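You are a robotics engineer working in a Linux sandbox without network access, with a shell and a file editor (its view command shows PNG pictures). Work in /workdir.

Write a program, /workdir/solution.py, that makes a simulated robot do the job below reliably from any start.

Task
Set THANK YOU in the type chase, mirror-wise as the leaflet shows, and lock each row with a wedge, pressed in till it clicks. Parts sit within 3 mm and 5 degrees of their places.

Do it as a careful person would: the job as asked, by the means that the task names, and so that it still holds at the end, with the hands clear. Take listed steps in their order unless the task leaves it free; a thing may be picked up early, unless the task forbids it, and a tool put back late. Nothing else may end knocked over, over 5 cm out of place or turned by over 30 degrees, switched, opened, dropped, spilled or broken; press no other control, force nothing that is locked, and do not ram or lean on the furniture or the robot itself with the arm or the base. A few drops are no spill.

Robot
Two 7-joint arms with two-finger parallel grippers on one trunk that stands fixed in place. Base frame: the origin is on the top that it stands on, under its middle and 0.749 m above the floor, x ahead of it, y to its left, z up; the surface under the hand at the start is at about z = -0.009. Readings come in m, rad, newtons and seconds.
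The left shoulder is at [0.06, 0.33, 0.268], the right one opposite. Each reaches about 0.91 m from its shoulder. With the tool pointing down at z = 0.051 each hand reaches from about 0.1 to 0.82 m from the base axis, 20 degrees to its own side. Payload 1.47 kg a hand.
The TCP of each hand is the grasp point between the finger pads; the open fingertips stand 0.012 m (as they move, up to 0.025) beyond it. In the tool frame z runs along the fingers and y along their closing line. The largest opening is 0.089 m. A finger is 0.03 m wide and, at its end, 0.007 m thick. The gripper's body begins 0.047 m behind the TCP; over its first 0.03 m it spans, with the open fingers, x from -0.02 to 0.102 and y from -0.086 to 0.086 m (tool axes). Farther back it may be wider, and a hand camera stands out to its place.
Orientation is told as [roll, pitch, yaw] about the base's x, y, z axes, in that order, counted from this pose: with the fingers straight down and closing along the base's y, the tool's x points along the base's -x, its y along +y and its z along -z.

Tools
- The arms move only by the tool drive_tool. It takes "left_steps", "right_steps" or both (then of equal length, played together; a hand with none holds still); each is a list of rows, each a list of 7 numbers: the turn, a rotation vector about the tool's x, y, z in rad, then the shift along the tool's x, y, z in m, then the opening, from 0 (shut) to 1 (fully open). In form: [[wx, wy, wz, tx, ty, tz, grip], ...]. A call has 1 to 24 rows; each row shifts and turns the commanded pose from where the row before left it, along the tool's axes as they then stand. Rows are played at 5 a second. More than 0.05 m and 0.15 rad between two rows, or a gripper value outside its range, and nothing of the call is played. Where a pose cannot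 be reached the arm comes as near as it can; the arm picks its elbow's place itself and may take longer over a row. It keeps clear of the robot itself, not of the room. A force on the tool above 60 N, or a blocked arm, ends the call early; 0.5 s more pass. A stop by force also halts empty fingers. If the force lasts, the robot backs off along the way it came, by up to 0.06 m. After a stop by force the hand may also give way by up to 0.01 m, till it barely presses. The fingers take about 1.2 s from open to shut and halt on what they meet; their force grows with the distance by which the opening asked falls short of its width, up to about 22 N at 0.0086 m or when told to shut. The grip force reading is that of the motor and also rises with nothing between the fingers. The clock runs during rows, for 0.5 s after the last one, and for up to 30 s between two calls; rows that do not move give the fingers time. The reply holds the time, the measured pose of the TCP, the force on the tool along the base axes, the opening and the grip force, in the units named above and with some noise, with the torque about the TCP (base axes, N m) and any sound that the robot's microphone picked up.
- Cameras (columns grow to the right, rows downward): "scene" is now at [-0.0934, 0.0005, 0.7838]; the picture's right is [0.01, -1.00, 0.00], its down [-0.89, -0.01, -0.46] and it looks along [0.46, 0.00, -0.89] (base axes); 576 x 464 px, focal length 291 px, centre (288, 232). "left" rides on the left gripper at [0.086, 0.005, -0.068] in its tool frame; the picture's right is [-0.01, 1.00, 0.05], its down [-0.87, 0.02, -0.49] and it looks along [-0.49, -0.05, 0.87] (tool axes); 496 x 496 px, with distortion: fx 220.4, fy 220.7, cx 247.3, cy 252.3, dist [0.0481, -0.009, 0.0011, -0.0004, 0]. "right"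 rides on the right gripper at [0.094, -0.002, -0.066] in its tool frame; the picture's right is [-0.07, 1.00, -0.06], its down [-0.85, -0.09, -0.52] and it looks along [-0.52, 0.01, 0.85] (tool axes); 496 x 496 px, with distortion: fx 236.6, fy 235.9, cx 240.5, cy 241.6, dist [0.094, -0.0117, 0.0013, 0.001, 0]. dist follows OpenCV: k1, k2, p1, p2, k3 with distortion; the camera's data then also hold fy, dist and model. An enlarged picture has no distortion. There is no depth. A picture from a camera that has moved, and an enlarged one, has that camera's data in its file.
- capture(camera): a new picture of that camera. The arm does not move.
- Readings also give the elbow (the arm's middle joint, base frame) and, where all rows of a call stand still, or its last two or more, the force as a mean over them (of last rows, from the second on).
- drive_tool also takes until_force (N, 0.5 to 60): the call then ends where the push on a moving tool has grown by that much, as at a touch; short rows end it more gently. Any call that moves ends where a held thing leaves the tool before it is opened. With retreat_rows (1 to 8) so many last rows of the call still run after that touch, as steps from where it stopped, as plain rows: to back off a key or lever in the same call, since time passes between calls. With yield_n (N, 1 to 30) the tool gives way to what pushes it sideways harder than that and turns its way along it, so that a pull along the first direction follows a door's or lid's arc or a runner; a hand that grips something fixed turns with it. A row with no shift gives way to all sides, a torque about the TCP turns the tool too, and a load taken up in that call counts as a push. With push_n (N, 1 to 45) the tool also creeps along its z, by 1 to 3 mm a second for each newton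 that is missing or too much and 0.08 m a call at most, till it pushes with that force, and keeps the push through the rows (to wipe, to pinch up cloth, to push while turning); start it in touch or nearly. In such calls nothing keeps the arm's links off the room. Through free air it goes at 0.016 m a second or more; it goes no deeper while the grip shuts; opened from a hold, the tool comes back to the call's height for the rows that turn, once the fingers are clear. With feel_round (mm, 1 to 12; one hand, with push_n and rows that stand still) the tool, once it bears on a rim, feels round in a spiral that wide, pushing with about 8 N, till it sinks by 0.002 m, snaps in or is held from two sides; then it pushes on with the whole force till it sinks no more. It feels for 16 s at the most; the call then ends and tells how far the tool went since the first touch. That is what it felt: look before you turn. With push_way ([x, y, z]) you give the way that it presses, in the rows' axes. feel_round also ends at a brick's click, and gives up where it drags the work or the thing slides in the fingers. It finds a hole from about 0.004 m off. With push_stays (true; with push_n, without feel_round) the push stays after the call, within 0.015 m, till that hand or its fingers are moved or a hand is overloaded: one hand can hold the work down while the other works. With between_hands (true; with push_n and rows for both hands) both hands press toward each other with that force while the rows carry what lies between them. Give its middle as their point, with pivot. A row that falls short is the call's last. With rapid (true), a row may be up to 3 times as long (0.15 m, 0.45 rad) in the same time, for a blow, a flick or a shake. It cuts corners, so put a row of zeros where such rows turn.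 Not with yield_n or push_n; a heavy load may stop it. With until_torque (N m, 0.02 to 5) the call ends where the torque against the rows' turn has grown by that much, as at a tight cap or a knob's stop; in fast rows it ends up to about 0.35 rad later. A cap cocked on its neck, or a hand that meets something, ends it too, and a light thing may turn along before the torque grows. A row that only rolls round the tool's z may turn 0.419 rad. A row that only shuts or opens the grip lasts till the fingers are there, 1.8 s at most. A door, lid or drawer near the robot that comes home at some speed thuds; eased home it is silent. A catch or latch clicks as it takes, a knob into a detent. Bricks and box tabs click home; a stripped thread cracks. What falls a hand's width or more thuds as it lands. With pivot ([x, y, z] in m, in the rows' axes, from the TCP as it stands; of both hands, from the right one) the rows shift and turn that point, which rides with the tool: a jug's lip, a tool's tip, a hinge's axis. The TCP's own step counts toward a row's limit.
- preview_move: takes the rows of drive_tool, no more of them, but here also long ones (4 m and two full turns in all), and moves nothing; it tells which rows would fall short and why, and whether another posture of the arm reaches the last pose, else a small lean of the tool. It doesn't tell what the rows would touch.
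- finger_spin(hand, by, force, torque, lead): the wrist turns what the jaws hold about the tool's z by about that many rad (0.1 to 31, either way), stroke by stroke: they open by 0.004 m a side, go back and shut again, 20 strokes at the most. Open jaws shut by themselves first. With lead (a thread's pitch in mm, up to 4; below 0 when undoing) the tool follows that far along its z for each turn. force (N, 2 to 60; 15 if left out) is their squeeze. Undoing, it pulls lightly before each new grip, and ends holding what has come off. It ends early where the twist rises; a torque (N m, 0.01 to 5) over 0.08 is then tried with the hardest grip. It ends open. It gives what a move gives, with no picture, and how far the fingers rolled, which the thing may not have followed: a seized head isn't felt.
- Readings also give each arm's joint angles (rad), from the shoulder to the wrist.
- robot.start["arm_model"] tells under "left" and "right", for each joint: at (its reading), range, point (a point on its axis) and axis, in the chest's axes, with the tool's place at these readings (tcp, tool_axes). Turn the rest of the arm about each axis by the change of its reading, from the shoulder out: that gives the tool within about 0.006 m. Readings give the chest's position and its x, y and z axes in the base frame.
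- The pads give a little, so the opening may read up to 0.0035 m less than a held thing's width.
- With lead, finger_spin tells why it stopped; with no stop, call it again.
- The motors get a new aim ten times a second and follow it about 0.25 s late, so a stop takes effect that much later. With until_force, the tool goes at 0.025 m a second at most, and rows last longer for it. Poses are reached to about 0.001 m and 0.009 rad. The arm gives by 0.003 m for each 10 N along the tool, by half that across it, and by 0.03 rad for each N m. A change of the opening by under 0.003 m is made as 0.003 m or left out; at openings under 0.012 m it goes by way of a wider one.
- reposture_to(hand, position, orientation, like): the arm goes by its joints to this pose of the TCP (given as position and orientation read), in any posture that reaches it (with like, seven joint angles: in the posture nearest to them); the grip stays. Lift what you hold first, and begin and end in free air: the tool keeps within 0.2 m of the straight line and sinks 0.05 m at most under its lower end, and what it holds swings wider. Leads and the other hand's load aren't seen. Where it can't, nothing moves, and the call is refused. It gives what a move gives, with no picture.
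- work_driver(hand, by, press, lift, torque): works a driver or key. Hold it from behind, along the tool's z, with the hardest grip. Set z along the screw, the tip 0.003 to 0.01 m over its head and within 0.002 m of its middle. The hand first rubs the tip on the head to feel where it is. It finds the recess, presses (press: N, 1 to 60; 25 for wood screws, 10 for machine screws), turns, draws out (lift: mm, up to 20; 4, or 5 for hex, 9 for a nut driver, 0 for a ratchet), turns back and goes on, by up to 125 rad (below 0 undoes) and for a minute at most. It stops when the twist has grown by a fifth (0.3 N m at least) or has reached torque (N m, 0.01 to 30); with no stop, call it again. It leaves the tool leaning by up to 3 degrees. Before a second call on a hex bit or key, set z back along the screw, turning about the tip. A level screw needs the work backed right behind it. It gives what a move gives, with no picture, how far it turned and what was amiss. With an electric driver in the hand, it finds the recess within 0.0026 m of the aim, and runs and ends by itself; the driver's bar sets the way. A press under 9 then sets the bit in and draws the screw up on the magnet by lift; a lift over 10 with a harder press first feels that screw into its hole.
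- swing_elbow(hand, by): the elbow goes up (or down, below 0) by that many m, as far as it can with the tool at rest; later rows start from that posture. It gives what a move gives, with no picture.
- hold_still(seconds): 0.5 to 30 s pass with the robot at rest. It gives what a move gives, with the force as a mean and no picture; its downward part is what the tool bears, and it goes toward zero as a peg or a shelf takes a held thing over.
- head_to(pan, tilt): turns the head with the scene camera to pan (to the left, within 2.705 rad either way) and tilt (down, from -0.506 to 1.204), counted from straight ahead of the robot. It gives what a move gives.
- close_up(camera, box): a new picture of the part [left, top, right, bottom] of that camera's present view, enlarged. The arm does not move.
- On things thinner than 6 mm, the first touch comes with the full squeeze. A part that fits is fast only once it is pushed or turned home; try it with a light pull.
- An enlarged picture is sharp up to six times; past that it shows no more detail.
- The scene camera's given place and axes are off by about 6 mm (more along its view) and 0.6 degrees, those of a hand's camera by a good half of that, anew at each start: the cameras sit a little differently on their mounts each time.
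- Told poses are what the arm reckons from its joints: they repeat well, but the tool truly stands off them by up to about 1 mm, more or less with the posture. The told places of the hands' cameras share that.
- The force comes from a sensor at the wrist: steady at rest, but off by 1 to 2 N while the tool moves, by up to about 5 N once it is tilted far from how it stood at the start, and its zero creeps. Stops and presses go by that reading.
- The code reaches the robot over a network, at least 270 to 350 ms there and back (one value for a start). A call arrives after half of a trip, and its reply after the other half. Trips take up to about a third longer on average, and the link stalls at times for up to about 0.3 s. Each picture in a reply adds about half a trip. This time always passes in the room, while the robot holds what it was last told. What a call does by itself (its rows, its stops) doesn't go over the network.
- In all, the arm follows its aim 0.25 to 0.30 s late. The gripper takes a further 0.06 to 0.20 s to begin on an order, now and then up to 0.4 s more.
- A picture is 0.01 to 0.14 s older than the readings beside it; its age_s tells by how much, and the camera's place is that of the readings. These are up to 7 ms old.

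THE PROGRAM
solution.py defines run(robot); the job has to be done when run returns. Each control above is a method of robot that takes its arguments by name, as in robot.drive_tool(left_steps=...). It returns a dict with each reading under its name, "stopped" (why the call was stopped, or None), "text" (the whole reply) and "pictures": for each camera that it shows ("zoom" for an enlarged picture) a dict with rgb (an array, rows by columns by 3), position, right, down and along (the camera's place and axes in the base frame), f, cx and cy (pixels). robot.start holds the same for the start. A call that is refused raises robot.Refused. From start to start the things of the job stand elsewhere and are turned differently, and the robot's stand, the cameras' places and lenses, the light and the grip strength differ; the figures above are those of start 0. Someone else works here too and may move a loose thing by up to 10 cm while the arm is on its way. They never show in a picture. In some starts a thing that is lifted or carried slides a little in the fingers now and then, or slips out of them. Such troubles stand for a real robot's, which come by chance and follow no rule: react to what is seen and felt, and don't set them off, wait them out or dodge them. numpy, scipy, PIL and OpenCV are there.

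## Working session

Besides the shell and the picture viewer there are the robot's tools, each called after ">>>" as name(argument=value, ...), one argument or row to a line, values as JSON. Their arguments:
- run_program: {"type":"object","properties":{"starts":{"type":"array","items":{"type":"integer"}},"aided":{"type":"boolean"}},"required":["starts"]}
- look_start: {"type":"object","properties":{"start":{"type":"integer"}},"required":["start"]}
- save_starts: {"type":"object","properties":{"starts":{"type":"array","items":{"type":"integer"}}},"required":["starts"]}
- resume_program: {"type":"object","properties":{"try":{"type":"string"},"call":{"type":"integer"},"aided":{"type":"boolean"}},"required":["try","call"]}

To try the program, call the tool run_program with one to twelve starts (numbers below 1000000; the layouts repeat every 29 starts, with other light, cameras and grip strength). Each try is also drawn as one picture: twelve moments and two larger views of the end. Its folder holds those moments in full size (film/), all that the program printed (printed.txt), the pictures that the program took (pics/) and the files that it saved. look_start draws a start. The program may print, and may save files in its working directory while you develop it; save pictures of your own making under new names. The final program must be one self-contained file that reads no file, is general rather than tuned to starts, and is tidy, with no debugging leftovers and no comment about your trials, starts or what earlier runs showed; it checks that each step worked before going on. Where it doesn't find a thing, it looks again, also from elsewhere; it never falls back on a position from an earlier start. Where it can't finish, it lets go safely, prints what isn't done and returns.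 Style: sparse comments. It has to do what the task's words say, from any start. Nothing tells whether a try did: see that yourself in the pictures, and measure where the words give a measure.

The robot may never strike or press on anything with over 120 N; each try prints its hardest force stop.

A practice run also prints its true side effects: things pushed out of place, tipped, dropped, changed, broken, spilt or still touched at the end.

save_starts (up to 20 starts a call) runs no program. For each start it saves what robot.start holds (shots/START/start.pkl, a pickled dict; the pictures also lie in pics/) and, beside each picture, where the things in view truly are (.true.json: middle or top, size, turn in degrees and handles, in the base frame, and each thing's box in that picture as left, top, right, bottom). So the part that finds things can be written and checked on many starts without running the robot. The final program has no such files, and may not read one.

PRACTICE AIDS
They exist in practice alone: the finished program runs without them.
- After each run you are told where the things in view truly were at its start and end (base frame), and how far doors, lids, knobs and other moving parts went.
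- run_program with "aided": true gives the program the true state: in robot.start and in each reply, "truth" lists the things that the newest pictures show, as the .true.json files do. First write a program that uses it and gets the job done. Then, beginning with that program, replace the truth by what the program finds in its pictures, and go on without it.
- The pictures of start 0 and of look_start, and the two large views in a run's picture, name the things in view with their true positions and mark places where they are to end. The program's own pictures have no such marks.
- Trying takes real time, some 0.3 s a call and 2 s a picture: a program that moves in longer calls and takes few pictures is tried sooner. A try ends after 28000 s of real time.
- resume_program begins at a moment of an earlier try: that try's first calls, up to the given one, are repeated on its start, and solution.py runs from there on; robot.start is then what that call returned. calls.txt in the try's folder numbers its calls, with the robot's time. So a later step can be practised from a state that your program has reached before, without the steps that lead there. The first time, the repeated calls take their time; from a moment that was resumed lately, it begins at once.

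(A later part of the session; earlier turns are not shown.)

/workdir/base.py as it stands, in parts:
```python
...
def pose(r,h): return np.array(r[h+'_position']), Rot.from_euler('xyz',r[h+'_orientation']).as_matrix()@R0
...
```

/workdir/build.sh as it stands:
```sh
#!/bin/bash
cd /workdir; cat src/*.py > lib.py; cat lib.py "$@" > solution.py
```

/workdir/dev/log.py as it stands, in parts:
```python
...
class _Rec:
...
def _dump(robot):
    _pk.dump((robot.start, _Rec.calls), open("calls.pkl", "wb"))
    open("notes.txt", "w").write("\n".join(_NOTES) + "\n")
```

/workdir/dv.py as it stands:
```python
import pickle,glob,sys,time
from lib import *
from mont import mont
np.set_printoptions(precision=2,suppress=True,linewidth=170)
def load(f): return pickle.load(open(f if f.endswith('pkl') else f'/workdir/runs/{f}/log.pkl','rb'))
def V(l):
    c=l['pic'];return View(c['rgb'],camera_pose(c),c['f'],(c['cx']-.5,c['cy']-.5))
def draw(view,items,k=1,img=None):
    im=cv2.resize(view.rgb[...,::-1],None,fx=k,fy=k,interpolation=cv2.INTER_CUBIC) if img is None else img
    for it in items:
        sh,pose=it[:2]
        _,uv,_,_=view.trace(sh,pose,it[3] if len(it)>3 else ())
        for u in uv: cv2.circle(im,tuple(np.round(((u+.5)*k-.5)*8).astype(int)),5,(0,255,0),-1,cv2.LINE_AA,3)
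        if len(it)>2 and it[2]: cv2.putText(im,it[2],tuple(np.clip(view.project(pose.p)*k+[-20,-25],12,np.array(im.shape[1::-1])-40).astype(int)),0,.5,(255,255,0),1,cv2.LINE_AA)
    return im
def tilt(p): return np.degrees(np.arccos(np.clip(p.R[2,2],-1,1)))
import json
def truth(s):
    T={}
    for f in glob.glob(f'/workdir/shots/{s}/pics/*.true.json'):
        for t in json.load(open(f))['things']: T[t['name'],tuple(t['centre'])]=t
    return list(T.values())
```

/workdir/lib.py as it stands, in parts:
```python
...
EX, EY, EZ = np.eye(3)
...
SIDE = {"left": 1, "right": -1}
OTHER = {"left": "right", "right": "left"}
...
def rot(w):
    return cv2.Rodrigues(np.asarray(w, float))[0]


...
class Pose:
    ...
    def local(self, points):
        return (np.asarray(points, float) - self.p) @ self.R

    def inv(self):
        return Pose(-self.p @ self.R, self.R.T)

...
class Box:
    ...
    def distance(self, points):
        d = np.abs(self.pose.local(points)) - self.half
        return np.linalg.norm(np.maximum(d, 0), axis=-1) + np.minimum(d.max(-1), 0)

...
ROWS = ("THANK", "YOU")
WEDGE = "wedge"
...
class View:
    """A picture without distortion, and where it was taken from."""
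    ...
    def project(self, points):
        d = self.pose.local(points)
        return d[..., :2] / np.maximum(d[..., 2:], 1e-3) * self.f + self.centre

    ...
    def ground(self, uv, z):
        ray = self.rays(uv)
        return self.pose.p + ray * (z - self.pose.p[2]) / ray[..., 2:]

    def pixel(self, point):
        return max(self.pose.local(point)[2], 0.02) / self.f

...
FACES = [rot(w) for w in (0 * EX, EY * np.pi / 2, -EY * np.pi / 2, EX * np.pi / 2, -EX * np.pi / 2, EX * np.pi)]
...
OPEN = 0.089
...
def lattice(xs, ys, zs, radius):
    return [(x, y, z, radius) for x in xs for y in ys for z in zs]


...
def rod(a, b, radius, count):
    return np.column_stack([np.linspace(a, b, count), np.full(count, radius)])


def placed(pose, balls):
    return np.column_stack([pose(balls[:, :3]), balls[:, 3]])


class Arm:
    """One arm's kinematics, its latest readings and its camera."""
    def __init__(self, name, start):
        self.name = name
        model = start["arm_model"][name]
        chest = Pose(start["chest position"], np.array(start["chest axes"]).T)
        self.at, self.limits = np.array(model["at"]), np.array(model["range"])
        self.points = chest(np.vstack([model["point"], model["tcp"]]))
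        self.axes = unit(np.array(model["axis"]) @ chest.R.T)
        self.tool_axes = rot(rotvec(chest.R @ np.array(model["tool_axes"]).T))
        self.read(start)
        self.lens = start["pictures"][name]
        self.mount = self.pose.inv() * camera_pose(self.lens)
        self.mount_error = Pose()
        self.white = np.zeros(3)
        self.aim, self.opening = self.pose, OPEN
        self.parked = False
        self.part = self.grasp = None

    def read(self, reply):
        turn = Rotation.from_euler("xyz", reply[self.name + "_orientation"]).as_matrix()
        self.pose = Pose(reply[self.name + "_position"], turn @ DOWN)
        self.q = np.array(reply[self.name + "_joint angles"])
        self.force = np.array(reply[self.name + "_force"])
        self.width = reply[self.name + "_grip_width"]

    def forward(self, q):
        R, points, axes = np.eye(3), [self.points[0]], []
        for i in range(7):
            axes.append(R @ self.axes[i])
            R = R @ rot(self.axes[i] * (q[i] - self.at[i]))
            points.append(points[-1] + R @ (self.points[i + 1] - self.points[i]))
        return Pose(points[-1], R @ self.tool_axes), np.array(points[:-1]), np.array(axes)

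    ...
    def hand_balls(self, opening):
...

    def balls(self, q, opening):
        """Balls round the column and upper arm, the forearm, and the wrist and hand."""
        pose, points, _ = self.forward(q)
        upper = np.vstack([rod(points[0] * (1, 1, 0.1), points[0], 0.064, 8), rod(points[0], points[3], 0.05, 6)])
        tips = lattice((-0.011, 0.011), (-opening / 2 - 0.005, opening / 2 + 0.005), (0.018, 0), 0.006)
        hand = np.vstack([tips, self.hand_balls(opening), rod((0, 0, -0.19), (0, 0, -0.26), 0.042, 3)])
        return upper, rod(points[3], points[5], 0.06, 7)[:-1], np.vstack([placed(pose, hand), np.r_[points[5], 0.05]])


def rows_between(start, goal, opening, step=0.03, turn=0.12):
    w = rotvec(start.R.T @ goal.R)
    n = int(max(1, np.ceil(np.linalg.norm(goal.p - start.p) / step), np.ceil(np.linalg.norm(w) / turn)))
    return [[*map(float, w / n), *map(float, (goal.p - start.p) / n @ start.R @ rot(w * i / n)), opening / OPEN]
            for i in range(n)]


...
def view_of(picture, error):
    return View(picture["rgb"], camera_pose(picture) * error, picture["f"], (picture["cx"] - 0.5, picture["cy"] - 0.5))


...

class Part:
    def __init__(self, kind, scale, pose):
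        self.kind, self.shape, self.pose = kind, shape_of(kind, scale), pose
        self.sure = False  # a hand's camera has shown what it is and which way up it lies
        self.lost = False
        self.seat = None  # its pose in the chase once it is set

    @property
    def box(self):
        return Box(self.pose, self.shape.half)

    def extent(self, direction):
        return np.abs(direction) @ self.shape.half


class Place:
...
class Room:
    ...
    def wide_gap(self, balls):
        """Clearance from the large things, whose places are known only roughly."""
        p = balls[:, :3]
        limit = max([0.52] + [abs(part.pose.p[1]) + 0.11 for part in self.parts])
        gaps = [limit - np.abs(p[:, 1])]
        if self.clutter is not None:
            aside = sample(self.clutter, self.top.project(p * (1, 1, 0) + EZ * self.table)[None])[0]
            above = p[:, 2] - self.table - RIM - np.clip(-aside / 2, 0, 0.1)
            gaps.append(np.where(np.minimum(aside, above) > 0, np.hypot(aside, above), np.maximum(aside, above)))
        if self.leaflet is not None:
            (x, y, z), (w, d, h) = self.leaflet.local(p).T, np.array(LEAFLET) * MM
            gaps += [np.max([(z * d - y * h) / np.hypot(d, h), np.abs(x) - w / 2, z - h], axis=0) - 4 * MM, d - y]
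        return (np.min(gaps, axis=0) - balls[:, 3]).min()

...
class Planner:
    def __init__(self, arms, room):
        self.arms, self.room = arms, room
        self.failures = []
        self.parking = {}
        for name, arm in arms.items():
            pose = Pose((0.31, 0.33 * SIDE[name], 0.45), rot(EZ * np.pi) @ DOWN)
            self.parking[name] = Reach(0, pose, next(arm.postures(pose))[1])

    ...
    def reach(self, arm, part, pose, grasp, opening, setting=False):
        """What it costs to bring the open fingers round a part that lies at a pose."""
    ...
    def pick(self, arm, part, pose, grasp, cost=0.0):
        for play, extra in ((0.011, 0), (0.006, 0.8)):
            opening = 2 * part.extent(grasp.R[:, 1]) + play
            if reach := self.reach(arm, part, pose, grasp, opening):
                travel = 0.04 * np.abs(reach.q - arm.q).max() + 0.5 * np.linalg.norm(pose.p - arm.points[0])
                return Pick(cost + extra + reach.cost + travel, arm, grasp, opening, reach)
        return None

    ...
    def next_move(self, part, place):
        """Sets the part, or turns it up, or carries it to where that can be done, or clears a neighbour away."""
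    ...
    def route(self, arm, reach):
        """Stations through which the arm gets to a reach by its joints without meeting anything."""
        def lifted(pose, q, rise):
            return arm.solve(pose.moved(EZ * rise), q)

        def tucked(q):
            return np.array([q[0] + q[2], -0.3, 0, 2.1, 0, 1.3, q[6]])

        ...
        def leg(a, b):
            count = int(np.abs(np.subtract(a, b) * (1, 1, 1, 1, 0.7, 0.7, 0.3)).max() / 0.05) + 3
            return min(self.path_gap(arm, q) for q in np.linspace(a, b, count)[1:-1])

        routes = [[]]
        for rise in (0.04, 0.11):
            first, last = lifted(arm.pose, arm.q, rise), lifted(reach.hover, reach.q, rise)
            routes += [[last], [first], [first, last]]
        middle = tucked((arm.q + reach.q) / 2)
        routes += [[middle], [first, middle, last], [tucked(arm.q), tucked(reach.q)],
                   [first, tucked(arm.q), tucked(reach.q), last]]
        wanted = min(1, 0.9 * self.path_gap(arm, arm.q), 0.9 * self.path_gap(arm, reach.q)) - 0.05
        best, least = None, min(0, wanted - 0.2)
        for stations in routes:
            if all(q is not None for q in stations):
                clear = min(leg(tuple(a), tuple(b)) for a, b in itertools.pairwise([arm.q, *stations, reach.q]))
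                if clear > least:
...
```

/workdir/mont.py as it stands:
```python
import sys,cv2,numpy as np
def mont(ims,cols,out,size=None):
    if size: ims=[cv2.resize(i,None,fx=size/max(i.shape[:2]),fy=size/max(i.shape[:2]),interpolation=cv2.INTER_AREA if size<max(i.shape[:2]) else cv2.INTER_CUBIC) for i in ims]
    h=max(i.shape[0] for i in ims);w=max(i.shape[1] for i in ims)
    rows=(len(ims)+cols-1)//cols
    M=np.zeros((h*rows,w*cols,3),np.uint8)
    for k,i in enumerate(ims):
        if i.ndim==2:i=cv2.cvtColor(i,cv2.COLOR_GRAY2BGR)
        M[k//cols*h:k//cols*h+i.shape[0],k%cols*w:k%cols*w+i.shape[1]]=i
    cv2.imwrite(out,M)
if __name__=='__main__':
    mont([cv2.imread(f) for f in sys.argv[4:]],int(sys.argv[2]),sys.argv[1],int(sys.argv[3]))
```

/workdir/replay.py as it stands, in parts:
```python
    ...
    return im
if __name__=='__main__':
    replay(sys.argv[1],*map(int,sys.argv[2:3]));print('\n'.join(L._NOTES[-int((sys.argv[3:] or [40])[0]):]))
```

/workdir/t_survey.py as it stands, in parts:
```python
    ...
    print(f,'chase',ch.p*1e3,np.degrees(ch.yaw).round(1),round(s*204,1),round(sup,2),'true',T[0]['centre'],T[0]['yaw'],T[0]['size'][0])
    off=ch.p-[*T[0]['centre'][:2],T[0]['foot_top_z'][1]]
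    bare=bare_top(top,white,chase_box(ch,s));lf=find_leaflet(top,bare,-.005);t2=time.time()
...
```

View /workdir/runs/009_start0/film.png

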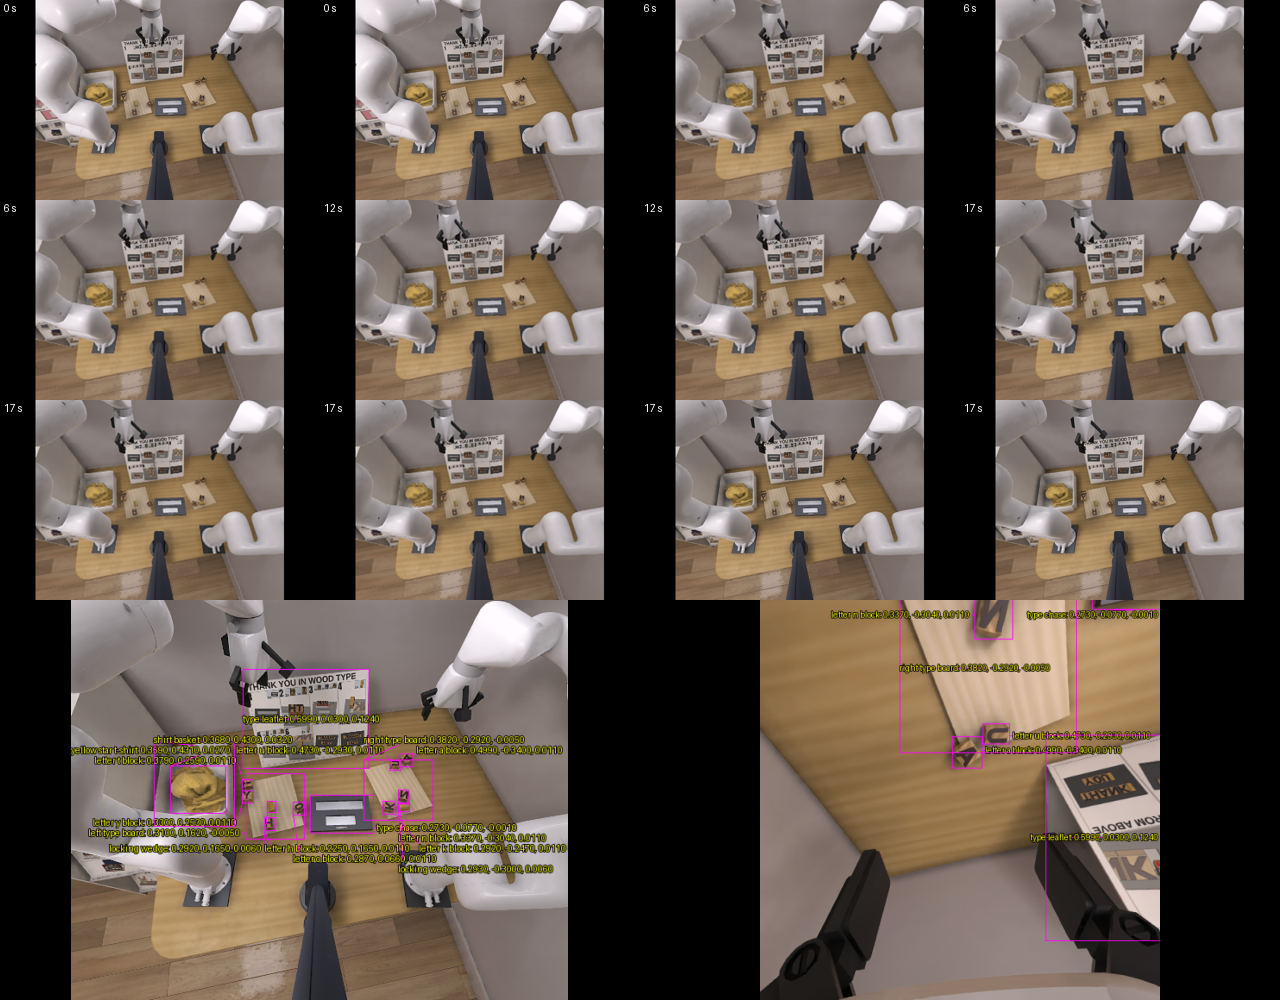

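```bash
cd /workdir && cat > dev/exp2.py <<'E'
def run(robot):
    rec=_Rec(robot)
    for pan,tilt in ((0,0.1),(1.1,0.3),(-1.1,0.3),(2.4,.3),(-2.4,.3)):
        rec.head_to(pan=pan,tilt=tilt);rec.capture(camera='scene')
    _dump(robot)
E
./build.sh dev/log.py dev/exp2.py
```

```text
(no output)
```

>>> run_program(
  starts=[0,1],
  aided=true,
)

```text
start 0: the program ran to its end; ended at 18 s after 10 calls; force stops 0; side effects: none; picture: runs/010_start0/film.png
truly, at the start (base frame, m): type chase middle [0.273, -0.077, -0.001], turned -88.0 degrees; letter t block middle [0.379, 0.259, 0.011], turned 12.0 degrees; letter h block middle [0.225, 0.165, 0.011], turned 98.0 degrees; letter a block middle [0.499, -0.34, 0.011], turned 35.0 degrees; letter n block middle [0.337, -0.304, 0.011], turned 75.0 degrees; letter k block middle [0.292, -0.247, 0.011], turned 167.0 degrees; letter y block middle [0.33, 0.253, 0.011], turned -84.0 degrees; letter o block middle [0.287, 0.066, 0.011], turned 35.0 degrees; letter u block middle [0.473, -0.293, 0.011], turned -4.0 degrees; locking wedge middle [0.292, 0.165, 0.006], turned 109.0 degrees; locking wedge middle [0.293, -0.3, 0.006], turned -173.0 degrees; type leaflet middle [0.599, 0.03, 0.124], turned -79.0 degrees; right type board middle [0.382, -0.292, -0.005], turned -72.0 degrees; left type board middle [0.31, 0.162, -0.005], turned -74.0 degrees
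truly, at the end (base frame, m): type chase middle [0.273, -0.077, -0.001], turned -88.0 degrees; letter t block middle [0.379, 0.259, 0.011], turned 12.0 degrees; letter a block middle [0.499, -0.34, 0.011], turned 35.0 degrees; letter n block middle [0.337, -0.304, 0.011], turned 75.0 degrees; letter k block middle [0.292, -0.247, 0.011], turned 167.0 degrees; letter y block middle [0.33, 0.253, 0.011], turned -84.0 degrees; letter o block middle [0.287, 0.066, 0.011], turned 35.0 degrees; letter u block middle [0.473, -0.293, 0.011], turned -4.0 degrees; locking wedge middle [0.292, 0.165, 0.006], turned 109.0 degrees; locking wedge middle [0.293, -0.3, 0.006], turned -173.0 degrees; type leaflet middle [0.599, 0.03, 0.124], turned -79.0 degrees; right type board middle [0.382, -0.292, -0.005], turned -72.0 degrees; left type board middle [0.31, 0.162, -0.005], turned -74.0 degrees

start 1: the program ran to its end; ended at 18 s after 10 calls; force stops 0; side effects: none; picture: runs/010_start1/film.png
truly, at the start (base frame, m): type chase middle [0.255, 0.046, 0.0], turned 133.0 degrees; letter t block middle [0.212, -0.078, 0.008], turned -121.0 degrees; letter h block middle [0.236, 0.28, 0.012], turned -29.0 degrees; letter a block middle [0.219, -0.26, 0.012], turned -141.0 degrees; letter n block middle [0.181, 0.273, 0.012], turned -1.0 degrees; letter k block middle [0.32, -0.105, 0.009], turned -30.0 degrees; letter y block middle [0.393, 0.253, 0.012], turned -146.0 degrees; letter o block middle [0.1, -0.208, 0.012], turned 158.0 degrees; letter u block middle [0.297, 0.355, 0.012], turned -103.0 degrees; locking wedge middle [0.257, 0.194, -0.001], turned -104.0 degrees; locking wedge middle [0.161, -0.277, -0.001], turned 75.0 degrees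; type leaflet middle [0.516, 0.039, 0.125], turned -99.0 degrees; yellow star t-shirt middle [0.444, 0.502, 0.028], its own corners (two of the hem, then the upper outer ends) [[0.434, 0.424, -0.002], [0.439, 0.496, -0.002], [0.55, 0.532, -0.003], [0.358, 0.463, -0.003]], the middle of its top edge [0.482, 0.58, 0.001], 20% lying open; shirt basket middle [0.453, 0.498, 0.037], turned -11.0 degrees; left type board middle [0.294, 0.287, -0.004], turned -104.0 degrees; right type board middle [0.212, -0.185, -0.004], turned -101.0 degrees
truly, at the end (base frame, m): type chase middle [0.255, 0.046, 0.0], turned 133.0 degrees; letter h block middle [0.236, 0.28, 0.012], turned -29.0 degrees; letter n block middle [0.181, 0.273, 0.012], turned -1.0 degrees; letter k block middle [0.32, -0.105, 0.009], turned -30.0 degrees; letter y block middle [0.393, 0.253, 0.012], turned -146.0 degrees; letter u block middle [0.297, 0.355, 0.012], turned -103.0 degrees; locking wedge middle [0.257, 0.194, -0.001], turned -104.0 degrees; type leaflet middle [0.516, 0.039, 0.125], turned -99.0 degrees; yellow star t-shirt middle [0.444, 0.502, 0.028], its own corners (two of the hem, then the upper outer ends) [[0.434, 0.424, -0.002], [0.439, 0.496, -0.002], [0.55, 0.532, -0.003], [0.358, 0.463, -0.003]], the middle of its top edge [0.482, 0.58, 0.001], 20% lying open; shirt basket middle [0.453, 0.498, 0.037], turned -11.0 degrees; left type board middle [0.294, 0.287, -0.004], turned -104.0 degrees; right type board middle [0.212, -0.185, -0.004], turned -101.0 degrees
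```

```bash
cd /workdir && python3 -c "
from dv import *
ims=[]
for s in (0,1):
    st,c=load(f'runs/010_start{s}/calls.pkl')
    P=[r['pictures']['scene']['rgb'][...,::-1] for n,k,r in c if n=='capture']
    ims.append(np.hstack([P[1],P[0],P[2]]))
    print({(t['name'],tuple(t['centre']),tuple(t.get('size',()))) for n,k,r in c for t in r.get('truth',[]) if not any(w in t['name'] for w in ('block','wedge','type','shirt'))})
cv2.imwrite('/tmp/m.png',np.vstack(ims))"
```

```text
{('wax melting spoon', (0.449, 0.177, 0.714), (0.129, 0.036, 0.017)), ('stove ring board', (0.505, 0.185, 0.701), (0.182, 0.227, 0.019)), ('stove ring', (0.554, 0.205, 0.712), (0.076, 0.076, 0.013))}
{('mailer leaflet', (0.462, 0.87, 0.145), (0.42, 0.193, 0.265)), ('acorn knob', (0.531, 0.426, 0.709), (0.016, 0.016, 0.019)), ('tealight', (0.464, 0.424, 0.707), (0.038, 0.038, 0.015)), ('stove pillar board', (0.531, 0.426, 0.704), (0.179, 0.219, 0.024)), ('acorn knob', (0.541, 0.48, 0.709), (0.016, 0.016, 0.019))}
```

View /tmp/m.png

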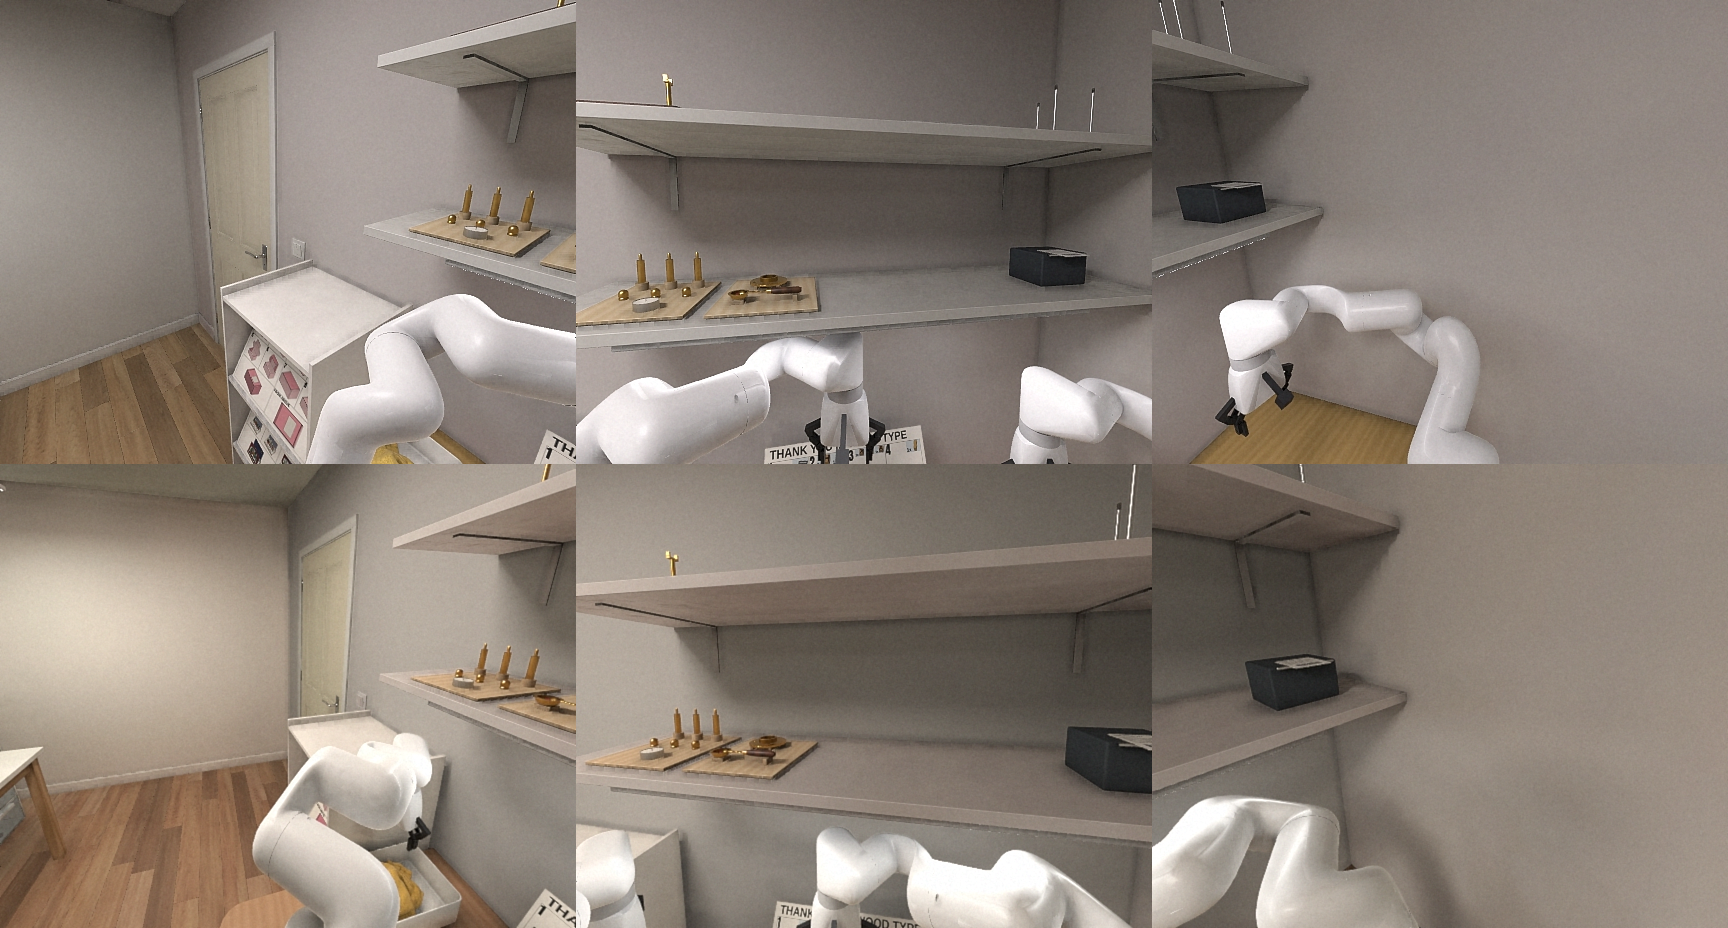

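```bash
cd /workdir && cat > /tmp/t.py <<'E'
import sys; sys.path.insert(0,'/workdir')
from dv import *
st,c=load('runs/010_start0/calls.pkl')
a=Arm('left',st);print(a.forward(np.zeros(7))[1]*1e3, a.forward(np.zeros(7))[2],a.limits.T)
for q in ([0.187, 0.047, 0.328, 1.597, -0.065, 1.511, -2.023],a.q):
    print(a.forward(np.array(q))[1][3:]*1e3)
P=[r['pictures']['scene'] for n,k,r in c if n=='capture']
ims=[]
for p in (P[1],st['pictures']['scene'],P[2]):
    v=view_of(p,Pose());im=v.rgb[...,::-1].copy()
    for n in SIDE:
        a=Arm(n,st)
        for b in np.vstack(a.balls(a.q,OPEN)):
            if v.pose.local(b[:3])[2]>.1: cv2.circle(im,v.project(b[:3]).astype(int).tolist(),int(b[3]/v.pixel(b[:3])),(0,0,255))
    ims.append(im)
cv2.imwrite('/tmp/m.png',np.hstack(ims))
E
python3 /tmp/t.py
```

```text
[[  60.13  330.08  268.2 ]
 [  60.13  330.08  268.2 ]
 [  60.16  330.12  561.29]
 [ 112.68  330.08  561.28]
 [  35.22  330.04  903.75]
 [  35.22  330.04  903.75]
 [ -40.75  330.09 1000.8 ]] [[ 0.  0. -1.]
 [ 0.  1.  0.]
 [-0.  0. -1.]
 [ 0.  1.  0.]
 [-0.  0. -1.]
 [ 0.  1.  0.]
 [-0.  0. -1.]] [[-3.05 -2.02 -3.05 -0.05 -3.05 -1.66 -3.05]
 [ 3.05  2.06  3.05  3.16  3.05  3.11  3.05]]
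[[119.33 301.65 558.62]
 [421.76 131.34 611.68]
 [421.76 131.34 611.68]
 [489.18  98.37 513.93]]
[[162.42 284.75 544.13]
 [446.72  81.38 577.45]
 [446.72  81.38 577.45]
 [507.77  35.99 480.49]]
```

View /tmp/m.png

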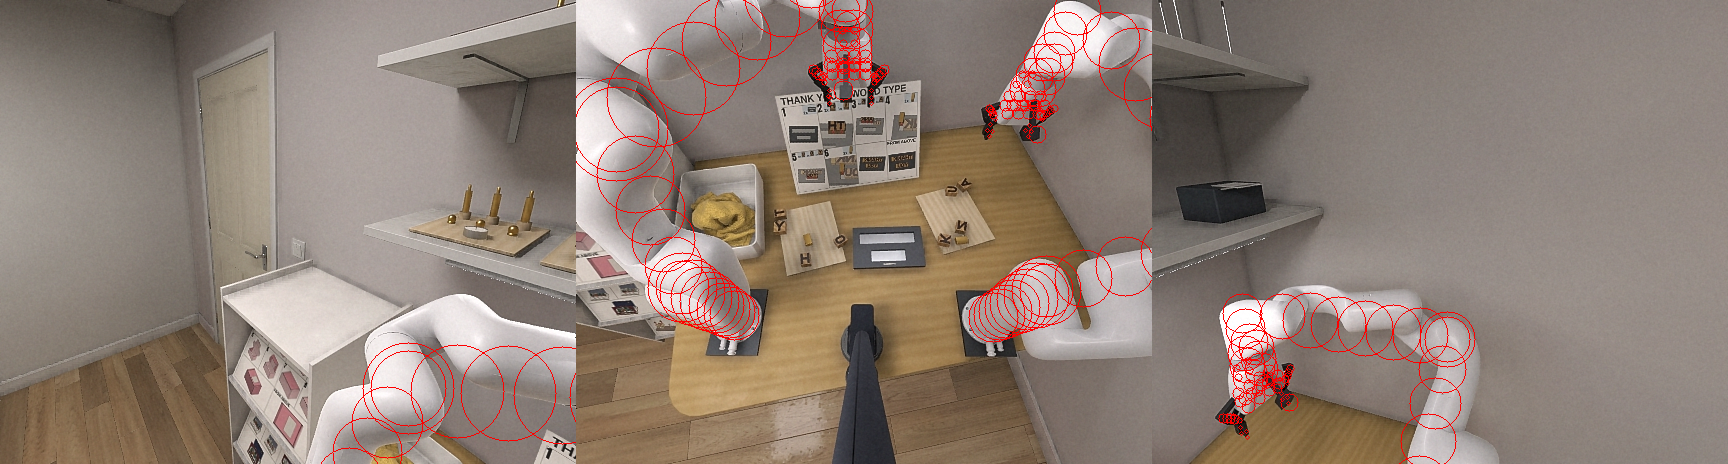

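```bash
cd /workdir && cat > ed.py <<'E'
def sub(f,a,b,n=1):
    import glob
    p=glob.glob(f'/workdir/src/{f}*.py')[0];s=open(p).read()
    assert s.count(a)>=1,('missing',a[:60]);assert n==0 or s.count(a)==n,('count',s.count(a),a[:60])
    open(p,'w').write(s.replace(a,b))
def between(f,a,b,new):
    import glob
    p=glob.glob(f'/workdir/src/{f}*.py')[0];s=open(p).read()
    i=s.index(a);j=s.index(b,i+1) if b else len(s)
    open(p,'w').write(s[:i]+new+s[j:])
E
python3 - <<'E'
from ed import *
between('e','    def balls(self','def rows_between','''    def balls(self, q, opening):
        """Balls round the column and upper arm, the forearm, and the wrist and hand."""
        pose, (shoulder, _, _, elbow, _, wrist, _), axes = self.forward(q)
        out, along = axes * self.outward, axes[4] * np.sign(axes[4] @ (elbow - wrist))
        upper = [rod(shoulder * (1, 1, 0.1), shoulder, 0.064, 8), np.r_[elbow, 0.055],
                 rod(shoulder + 0.085 * out[1], (shoulder + 3 * elbow) / 4, 0.055, 5)]
        forearm = [rod(wrist + 0.12 * along, wrist + 0.27 * along, 0.048, 4), np.r_[elbow + 0.07 * out[3], 0.05],
                   np.r_[wrist + 0.06 * out[5], 0.04]]
        tips = lattice((-0.011, 0.011), (-opening / 2 - 0.005, opening / 2 + 0.005), (0.018, 0), 0.006)
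        hand = np.vstack([tips, self.hand_balls(opening), rod((0, 0, -0.19), (0, 0, -0.25), 0.042, 3)])
        return np.vstack(upper), np.vstack(forearm), np.vstack([placed(pose, hand), np.r_[wrist, 0.045]])


''')
sub('e',"        self.read(start)\n","        self.outward = SIDE[name] * np.sign(self.forward(np.zeros(7))[2][:, 1:2])\n        self.read(start)\n")
sub('f',"POST = ","SHELF = 0.65  # the underside of the wall shelf\nPOST = ")
sub('f',"""        gaps = [limit - np.abs(p[:, 1])]
""","""        before_shelf = 0.24 - p[:, 0] if self.leaflet is None else -0.15 - self.leaflet.local(p)[:, 1]
        gaps = [limit - np.abs(p[:, 1]), corner_gap(before_shelf, SHELF - p[:, 2])]
""")
sub('f',"np.where(np.minimum(aside, above) > 0, np.hypot(aside, above), np.maximum(aside, above))","corner_gap(aside, above)")
sub('f',"class Part:",'''def corner_gap(a, b):
    return np.where(np.minimum(a, b) > 0, np.hypot(a, b), np.maximum(a, b))


class Part:''')
sub('f',"max([0.52] + [abs(part.pose.p[1]) + 0.11 for","max([0.54] + [abs(part.pose.p[1]) + 0.12 for")
sub('g',"Pose((0.31, 0.33 * SIDE[name], 0.45)","Pose((0.32, 0.38 * SIDE[name], 0.25)")
sub('g',"""        middle = tucked(""","""        routes.append([lifted(arm.pose, arm.q, 0.23 - arm.pose.p[2])])
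        middle = tucked(""")
sub('g',"np.array([q[0] + q[2], -0.3, 0, 2.1, 0, 1.3, q[6]])","np.array([q[0] + q[2], -0.5, 0, 2.45, 0, 1.19, q[6]])")
E
./build.sh; cat >> /tmp/t.py <<'E'
print(a.forward(np.array([0, -0.5, 0, 2.45, 0, 1.19,0]))[0].p)
for f in sorted(glob.glob('shots/*/start.pkl')):
    st=load(f);arms={n:Arm(n,st) for n in SIDE};P=Planner(arms,Room());o=f[6:8]
    for a in sorted(arms.values(), key=lambda a: SIDE[a.name] * a.pose.p[1]):
        try: r=P.route(a,P.parking[a.name])
        except Trouble as e: o+=' FAIL';r=[P.parking[a.name]]
        Q=np.vstack([np.linspace(x,y,30) for x,y in itertools.pairwise([a.q]+[s.q for s in r])])
        B=[np.vstack(a.balls(q,OPEN)) for q in Q]
        top=[(b[:,2]+b[:,3])[b[:,0]>.24].max() for b in B];side=[(np.abs(b[:,1])+b[:,3]).max() for b in B];tc=np.array([a.forward(q)[0].p for q in Q])
        o+=f" | {len(r)} top {top[0]*1e3:.0f}+{(max(top)-top[0])*1e3:.0f} y {side[0]*1e3:.0f}+{(max(side)-side[0])*1e3:.0f} x+{(tc[:,0].max()-tc[0,0])*1e3:.0f} z{tc[:,2].min()*1e3:.0f}"
        a.q=r[-1].q
    print(o)
E
python3 /tmp/t.py | tail -42
```

```text
[ 0.39 -0.33  0.25]
0/ | 2 top 653+0 y 468+2 x+3 z230 FAIL | 1 top 548+70 y 648+2 x+0 z250
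1/ | 3 top 619+9 y 450+46 x+0 z249 | 1 top 613+0 y 577+0 x+0 z250
10 | 1 top 596+0 y 449+28 x+11 z250 | 1 top 606+0 y 536+0 x+0 z250
11 | 1 top 613+0 y 485+15 x+7 z250 | 2 top 625+0 y 526+1 x+0 z249
12 | 2 top 624+0 y 452+18 x+36 z230 | 1 top 642+0 y 613+0 x+0 z250
13 | 2 top 639+3 y 444+26 x+8 z230 | 1 top 634+0 y 471+37 x+0 z250
14 | 1 top 589+0 y 453+17 x+12 z250 | 3 top 556+22 y 601+0 x+0 z249
15 | 1 top 622+0 y 477+20 x+8 z250 | 2 top 600+0 y 553+0 x+0 z248
16 | 2 top 634+8 y 467+3 x+1 z230 | 1 top 637+0 y 500+16 x+0 z250
17 | 1 top 596+0 y 479+16 x+7 z250 | 2 top 627+9 y 556+0 x+3 z230
18 | 1 top 643+0 y 454+16 x+15 z250 FAIL | 1 top 583+18 y 638+0 x+0 z250
19 | 1 top 601+0 y 463+24 x+9 z250 | 2 top 619+0 y 571+0 x+2 z230
2/ | 1 top 609+1 y 455+15 x+0 z240 | 2 top 593+43 y 579+0 x+0 z234
20 | 2 top 655+0 y 461+9 x+5 z230 | 1 top 609+0 y 460+38 x+0 z250
29 | 1 top 603+8 y 463+7 x+0 z234 | 3 top 634+4 y 638+0 x+52 z249
3/ | 1 top 612+0 y 453+17 x+13 z250 | 2 top 630+0 y 581+0 x+4 z249
30 | 3 top 619+9 y 460+37 x+0 z249 | 1 top 635+0 y 605+0 x+0 z250
33 | 1 top 605+5 y 459+11 x+0 z236 | 1 top 571+0 y 555+0 x+0 z250
34 | 2 top 616+0 y 521+2 x+0 z249 | 2 top 618+0 y 588+0 x+1 z230
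37 | 2 top 638+0 y 462+8 x+4 z230 FAIL | 1 top 577+23 y 640+0 x+0 z250
4/ | 1 top 630+0 y 484+37 x+0 z250 | 2 top 609+0 y 546+0 x+1 z230
41 | 2 top 654+0 y 452+18 x+13 z230 | 1 top 615+0 y 597+0 x+0 z250
42 | 2 top 645+0 y 468+2 x+2 z230 | 1 top 613+0 y 619+0 x+0 z250
44 | 1 top 606+3 y 461+10 x+0 z237 | 2 top 571+7 y 615+0 x+0 z230
49 | 2 top 635+5 y 462+8 x+3 z230 | 1 top 531+15 y 501+12 x+0 z239
5/ | 2 top 612+40 y 542+0 x+5 z250 | 2 top 581+10 y 538+0 x+0 z241
58 | 1 top 615+0 y 452+18 x+14 z250 | 2 top 571+5 y 616+0 x+0 z230
59 | 2 top 646+0 y 467+3 x+9 z230 | 1 top 602+0 y 556+0 x+0 z250
6/ | 1 top 613+0 y 455+30 x+0 z250 | 1 top 632+0 y 529+4 x+5 z250
62 | 1 top 598+2 y 465+24 x+0 z250 | 1 top 609+0 y 542+0 x+0 z250
63 | 1 top 625+0 y 465+24 x+0 z250 | 2 top 613+0 y 554+0 x+1 z230
7/ | 3 top 614+21 y 465+31 x+0 z243 | 1 top 611+0 y 474+26 x+0 z250
70 | 1 top 630+6 y 462+8 x+8 z250 | 1 top 643+0 y 600+0 x+0 z250
71 | 3 top 603+10 y 457+39 x+0 z213 | 1 top 598+1 y 486+19 x+0 z250
73 | 1 top 612+0 y 497+11 x+6 z250 | 2 top 599+1 y 515+5 x+0 z234
78 | 3 top 619+8 y 455+41 x+0 z249 | 1 top 633+0 y 483+23 x+0 z250
8/ | 2 top 642+0 y 462+8 x+6 z230 | 1 top 640+0 y 534+0 x+0 z250
87 | 1 top 616+12 y 463+7 x+3 z250 | 3 top 634+6 y 642+0 x+47 z249
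88 | 3 top 616+8 y 452+44 x+0 z245 | 1 top 635+0 y 617+0 x+0 z250
9/ | 1 top 595+6 y 453+20 x+0 z250 | 2 top 619+33 y 542+0 x+7 z250
92 | 1 top 619+0 y 481+10 x+7 z250 | 1 top 621+0 y 521+5 x+5 z250
```

View /tmp/m.png

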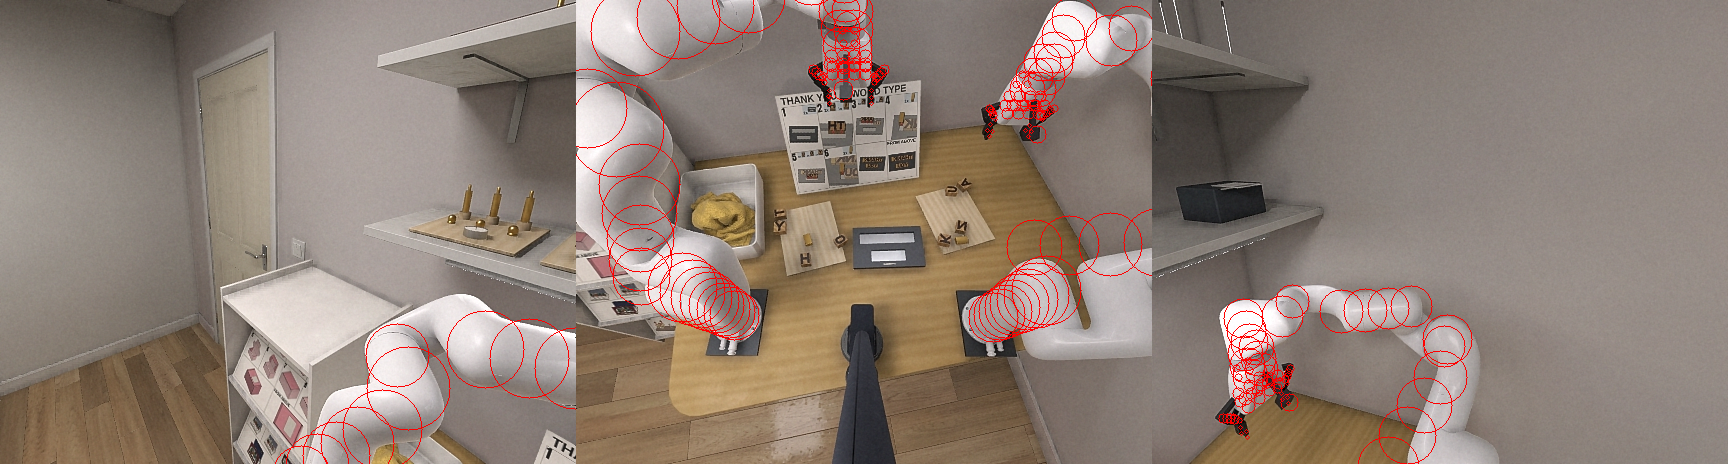

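```bash
cd /workdir && python3 - <<'E'
from ed import *
sub('e',"rod(shoulder + 0.085 * out[1],","rod(shoulder - 0.085 * out[1],")
sub('f',"limit = max([0.54] +","limit = max([0.54 if self.chase else 1] +")
sub('g',"[q[0] + q[2], -0.5, 0, 2.45, 0, 1.19, q[6]]","[q[0] + q[2], -0.6, 0, 2.65, 0, 1.09, q[6]]")
E
./build.sh; python3 /tmp/t.py | tail -42 | python3 -c "
import sys,re
L=sys.stdin.read();print(L.split('\n')[0],'fails',L.count('FAIL'))
print('top',sorted([(int(a)+int(b),int(b)) for a,b in re.findall(r'top (\d+)\+(\d+)',L) if int(b)])[-6:],'y',sorted([(int(a)+int(b),int(b)) for a,b in re.findall(r'y (\d+)\+(\d+)',L) if int(b)])[-6:],'x',sorted(map(int,re.findall(r'x\+(\d+)',L)))[-5:],'z',min(re.findall(r'z(\d+)',L)))"
cat > t_plan.py <<'E'
"""kinematic dry run of the planner on true layouts: python3 t_plan.py starts..."""
from replay import *
import json,glob,time
def truth(s):
    T={}
    for k in range(s,100,29):
        for f in glob.glob(f'/workdir/shots/{k}/pics/*.true.json'):
            for t in json.load(open(f))['things']:
                if not any(u['name']==t['name'] and (t['name']!='locking wedge' or np.linalg.norm(np.subtract(u['centre'],t['centre']))<.02) for u in T.values()): T[len(T)]=t
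    return list(T.values())
def setup(s):
    st=pickle.load(open(f'shots/{s}/start.pkl','rb'));T=truth(s);D={t['name']:t for t in T}
    arms={n:Arm(n,st) for n in SIDE};room=Room();P=Planner(arms,room);c=D['type chase']
    room.scale=c['size'][0]/.204;room.table=c['foot_top_z'][0];room.chase=Pose([*c['centre'][:2],room.table+.016*room.scale],rot(EZ*np.radians(c['yaw'])))
    l=D['type leaflet'];room.leaflet=Pose([*l['centre'][:2],room.table],rot(EZ*np.radians(l['yaw'])))*Pose((0,-.0965,0))
    room.top=View(np.zeros((530,800,3),np.uint8),Pose((0.3,0,1),np.stack([-EY,-EX,-EZ],1)),1/.0015,(400,265))
    g=room.top.ground(np.dstack(np.indices((530,800))[::-1]),room.table);room.clutter=np.ones((530,800),np.float32)
    if b:=D.get('shirt basket'): room.clutter=np.float32(Box(Pose(b['centre'],rot(EZ*np.radians(b['yaw']))),np.array(b['size'])/2+(0,0,1)).distance(g))
    for t in T:
        if 'block' in t['name'] or 'wedge' in t['name']:
            k=WEDGE if 'wedge' in t['name'] else t['name'][7].upper()
            R=rot(EZ*np.radians(t['yaw']))
            if t['tilt']>60: R=R@FACES[1]
            elif t['tilt']>3: R=R@rot(EX*np.radians(t['tilt']))
            p=Part(k,room.scale,Pose(t['centre'],R));p.sure=True;p.pose.p[2]=t['foot_top_z'][0]+p.extent(R[2]);room.parts.append(p)
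        if 'type board' in t['name']:
            room.flat_spots+=[Pose([*t['centre'][:2],room.table],rot(EZ*np.radians(t['yaw'])))((x,y,0)) for x in(-.04,.04) for y in(-.05,.05)]
    return arms,room,P
def go(P,a,r,other=True):
    if other: o=P.arms[OTHER[a.name]];n=go(P,o,P.parking[o.name],False) if not np.allclose(o.q,P.parking[o.name].q) else 0
    n=len(P.route(a,r));a.q=r.q;a.pose=r.hover;return n
if __name__=='__main__':
  for s in map(int,sys.argv[1:]):
    arms,room,P=setup(s);t0=time.time();o=f'{s}:'
    for a in arms.values(): a.q=P.parking[a.name].q;a.pose=P.parking[a.name].hover;a.width=.045
    for pl in [Place(r,i) for r,w in enumerate(ROWS) for i in range(len(w)+1)]:
        o+=' '+pl.kind[0]
        for it in range(6):
            ps=[p for p in room.loose if p.kind==pl.kind]
            if not ps: o+='-';break
            try:
                m=P.next_move(ps[0],pl);a=m.pick.arm;n1=go(P,a,m.pick.reach);a.part,a.grasp=m.part,m.pick.grasp;n2=go(P,a,m.reach);a.part=None
            except Trouble as e: o+=f'!!{e}';a.part=None;break
            lean=np.degrees(np.arccos(-m.pick.reach.hover.R[2,2]))
            o+=f"({m.part.kind[0] if m.part is not ps[0] else ''}{a.name[0]}{m.cost:.0f}{'' if m.place else f'/{lean:.0f}'}{'' if n1*n2==1 else f' {n1}{n2}'}{'F' if abs(m.pick.reach.q[4])>2 else ''})"
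            m.part.pose=m.rest
            if m.place: m.part.seat=room.chase.inv()*m.rest;break
    print(o,f'{time.time()-t0:.0f}s',flush=True)
E
export OMP_NUM_THREADS=1; (timeout 500 python3 t_plan.py 0 1 2 3 4 5 6 7 8 9 10 > /tmp/a.txt 2>&1 & sleep 2; timeout 500 python3 t_plan.py 11 12 13 14 15 16 17 18 19 20 > /tmp/b.txt 2>&1; wait); cat /tmp/a.txt /tmp/b.txt
```

```text
[ 0.39 -0.33  0.25] fails 0
top [(635, 1), (636, 2), (636, 6), (640, 5), (642, 3), (642, 8)] y [(557, 1), (559, 6), (594, 6), (595, 16), (617, 2), (650, 2)] x [13, 13, 14, 15, 36] z 203
0: T(l4/0)(r0) H(r0) A(r2) N(r2) K(r2) w(l3/0)(l1/60)(l0) Y(l0) O(l0) U(r0) w(r3/15)(r1/60 22)(r0) 5s
1: T(r0) H(r0) A(l1) N(r3/15 21)(r0) K(r0) w(l3/46 12)(r0) Y(l0) O(r3/30)(r0) U(l3) w(l1/60F)(l0) 8s
2: T(l1 32) H(l1) A(l0) N(l0) K(l2) w(r3/0)(l1/60)(r0) Y(l0) O(l0) U(r0) w(l1/60F)(r0) 6s
3: T(l0) H(r0) A(l0) N(l0) K!!no free way was found for the left arm w(r1/60 12)(r0) Y(l0) O(l0) U(r0) w(r2/53)(r0) 3s
4: T(l0) H(r2) A(l1 21) N(l0) K(r1) w(l3/15)(l1/60 12)(l0) Y(r0) O(r0) U(r0) w(r3/0)(r1/60 23)(l0) 4s
5: T(l2/53 12)(l0) H(r0) A(l1) N(l0) K(r1) w(r4/15)(l1/60 12)(l0) Y(l0) O(r0) U(l0) w(r3/15)(l1/60 12)(l0) 4s
6: T(r3/0)(r0) H(r0) A(r0) N(r1) K(l3/30)(r0) w(r1/60 12)(r0) Y(l0) O(r0) U(l3/15 33)(r0) w(r2/60 21)(r0) 5s
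7: T(l0) H(r3/30)(r0) A- N(l0) K(r0) w(l1/60 12)(r0) Y(r0) O(l0 31) U(l0) w(r3/0)(r1/60 22)(r0) 4s
8: T(r0) H(r0) A(r2) N(l0) K(l0) w(l3/15)(l1/60)(l1) Y(r5/48)(r0) O(r4/30)(l1) U(l0) w(r3/30)(l1/60 12)(l1) 11s
9: T(l1) H(r0) A(r0) N(r0) K(r0) w(l1/60)(l0) Y(r2) O(r0) U(l1) w(r1/53 12)(l0) 1s
10: T(l0) H(r0) A(l3/0)(l0) N(l0) K(l0) w(l3/15)(r1/60 23)(l0) Y(l3/15)(l0) O(r1) U(r3) w(l3/34)(l0) 8s
11: T!!no free way was found for the left arm H(r0) A(r0) N(r3/15)(r0) K(l2) w(r3/0)(l1/60 12)(l0) Y(l0) O(l0) U(l0) w(r3/0)(l1/60 12)(l0) 4s
12: T(r0) H(l0 21) A(r0) N(l0) K(r0) w(l3/0)(r1/60)(r0) Y!!no free way was found for the left arm O(l0) U(r2) w(l1/53 13)(r0) 2s
13: T(r0) H(l0) A(r3/33)(r0) N(r1) K(r3/15)(l0) w(l3/53 12)(r1) Y(r1) O(l1) U(l2 22) w(l2/53F)(l1) 8s
14: T(r3) H(l0) A(r0) N(l0) K(l0) w(r3/15)(r1/60 12)(l0) Y(r3/30)(r0) O(l1) U(l0) w(r3/34)(r0) 7s
15: T(r0) H(r3) A(r3/22)(r0) N(r0) K(l0) w(r1/53)(r0) Y(l3) O(l0) U(r0) w(r3/34 32)(r0) 2s
16: T(r1) H(l0) A(r0) N(l0) K(l0) w(l2/53 12)(l0) Y(r1) O(r2) U(r0) w(l3/0)(l1/60 22)(l0) 5s
17: T(r0) H(l1) A(r0) N(r0) K(l0) w(r1/60 12)(l0) Y(l0) O(l0) U(r0) w(r1/60 23)(l0) 2s
18: T(l0) H(r1) A(r3/30)(r0) N(l0) K(r0) w(r3/0)(r1/60 13)(r0) Y(l0) O(l1) U(r1) w(r3/15)(r1/60 13)(r0) 6s
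19: T(r0) H(l0) A(r0) N(l0) K(r0) w(r3/0)(l1/60 12)(l0) Y(l0) O(r0) U(l0) w(l1/60 13)(l0) 2s
20: T(l3/15)(r0) H(r0) A!!no way was found to bring the A to its place N(l0) K(l0) w!!no free way was found for the left arm Y(l0) O(l0) U(r0) w!!no free way was found for the left arm 6s
```

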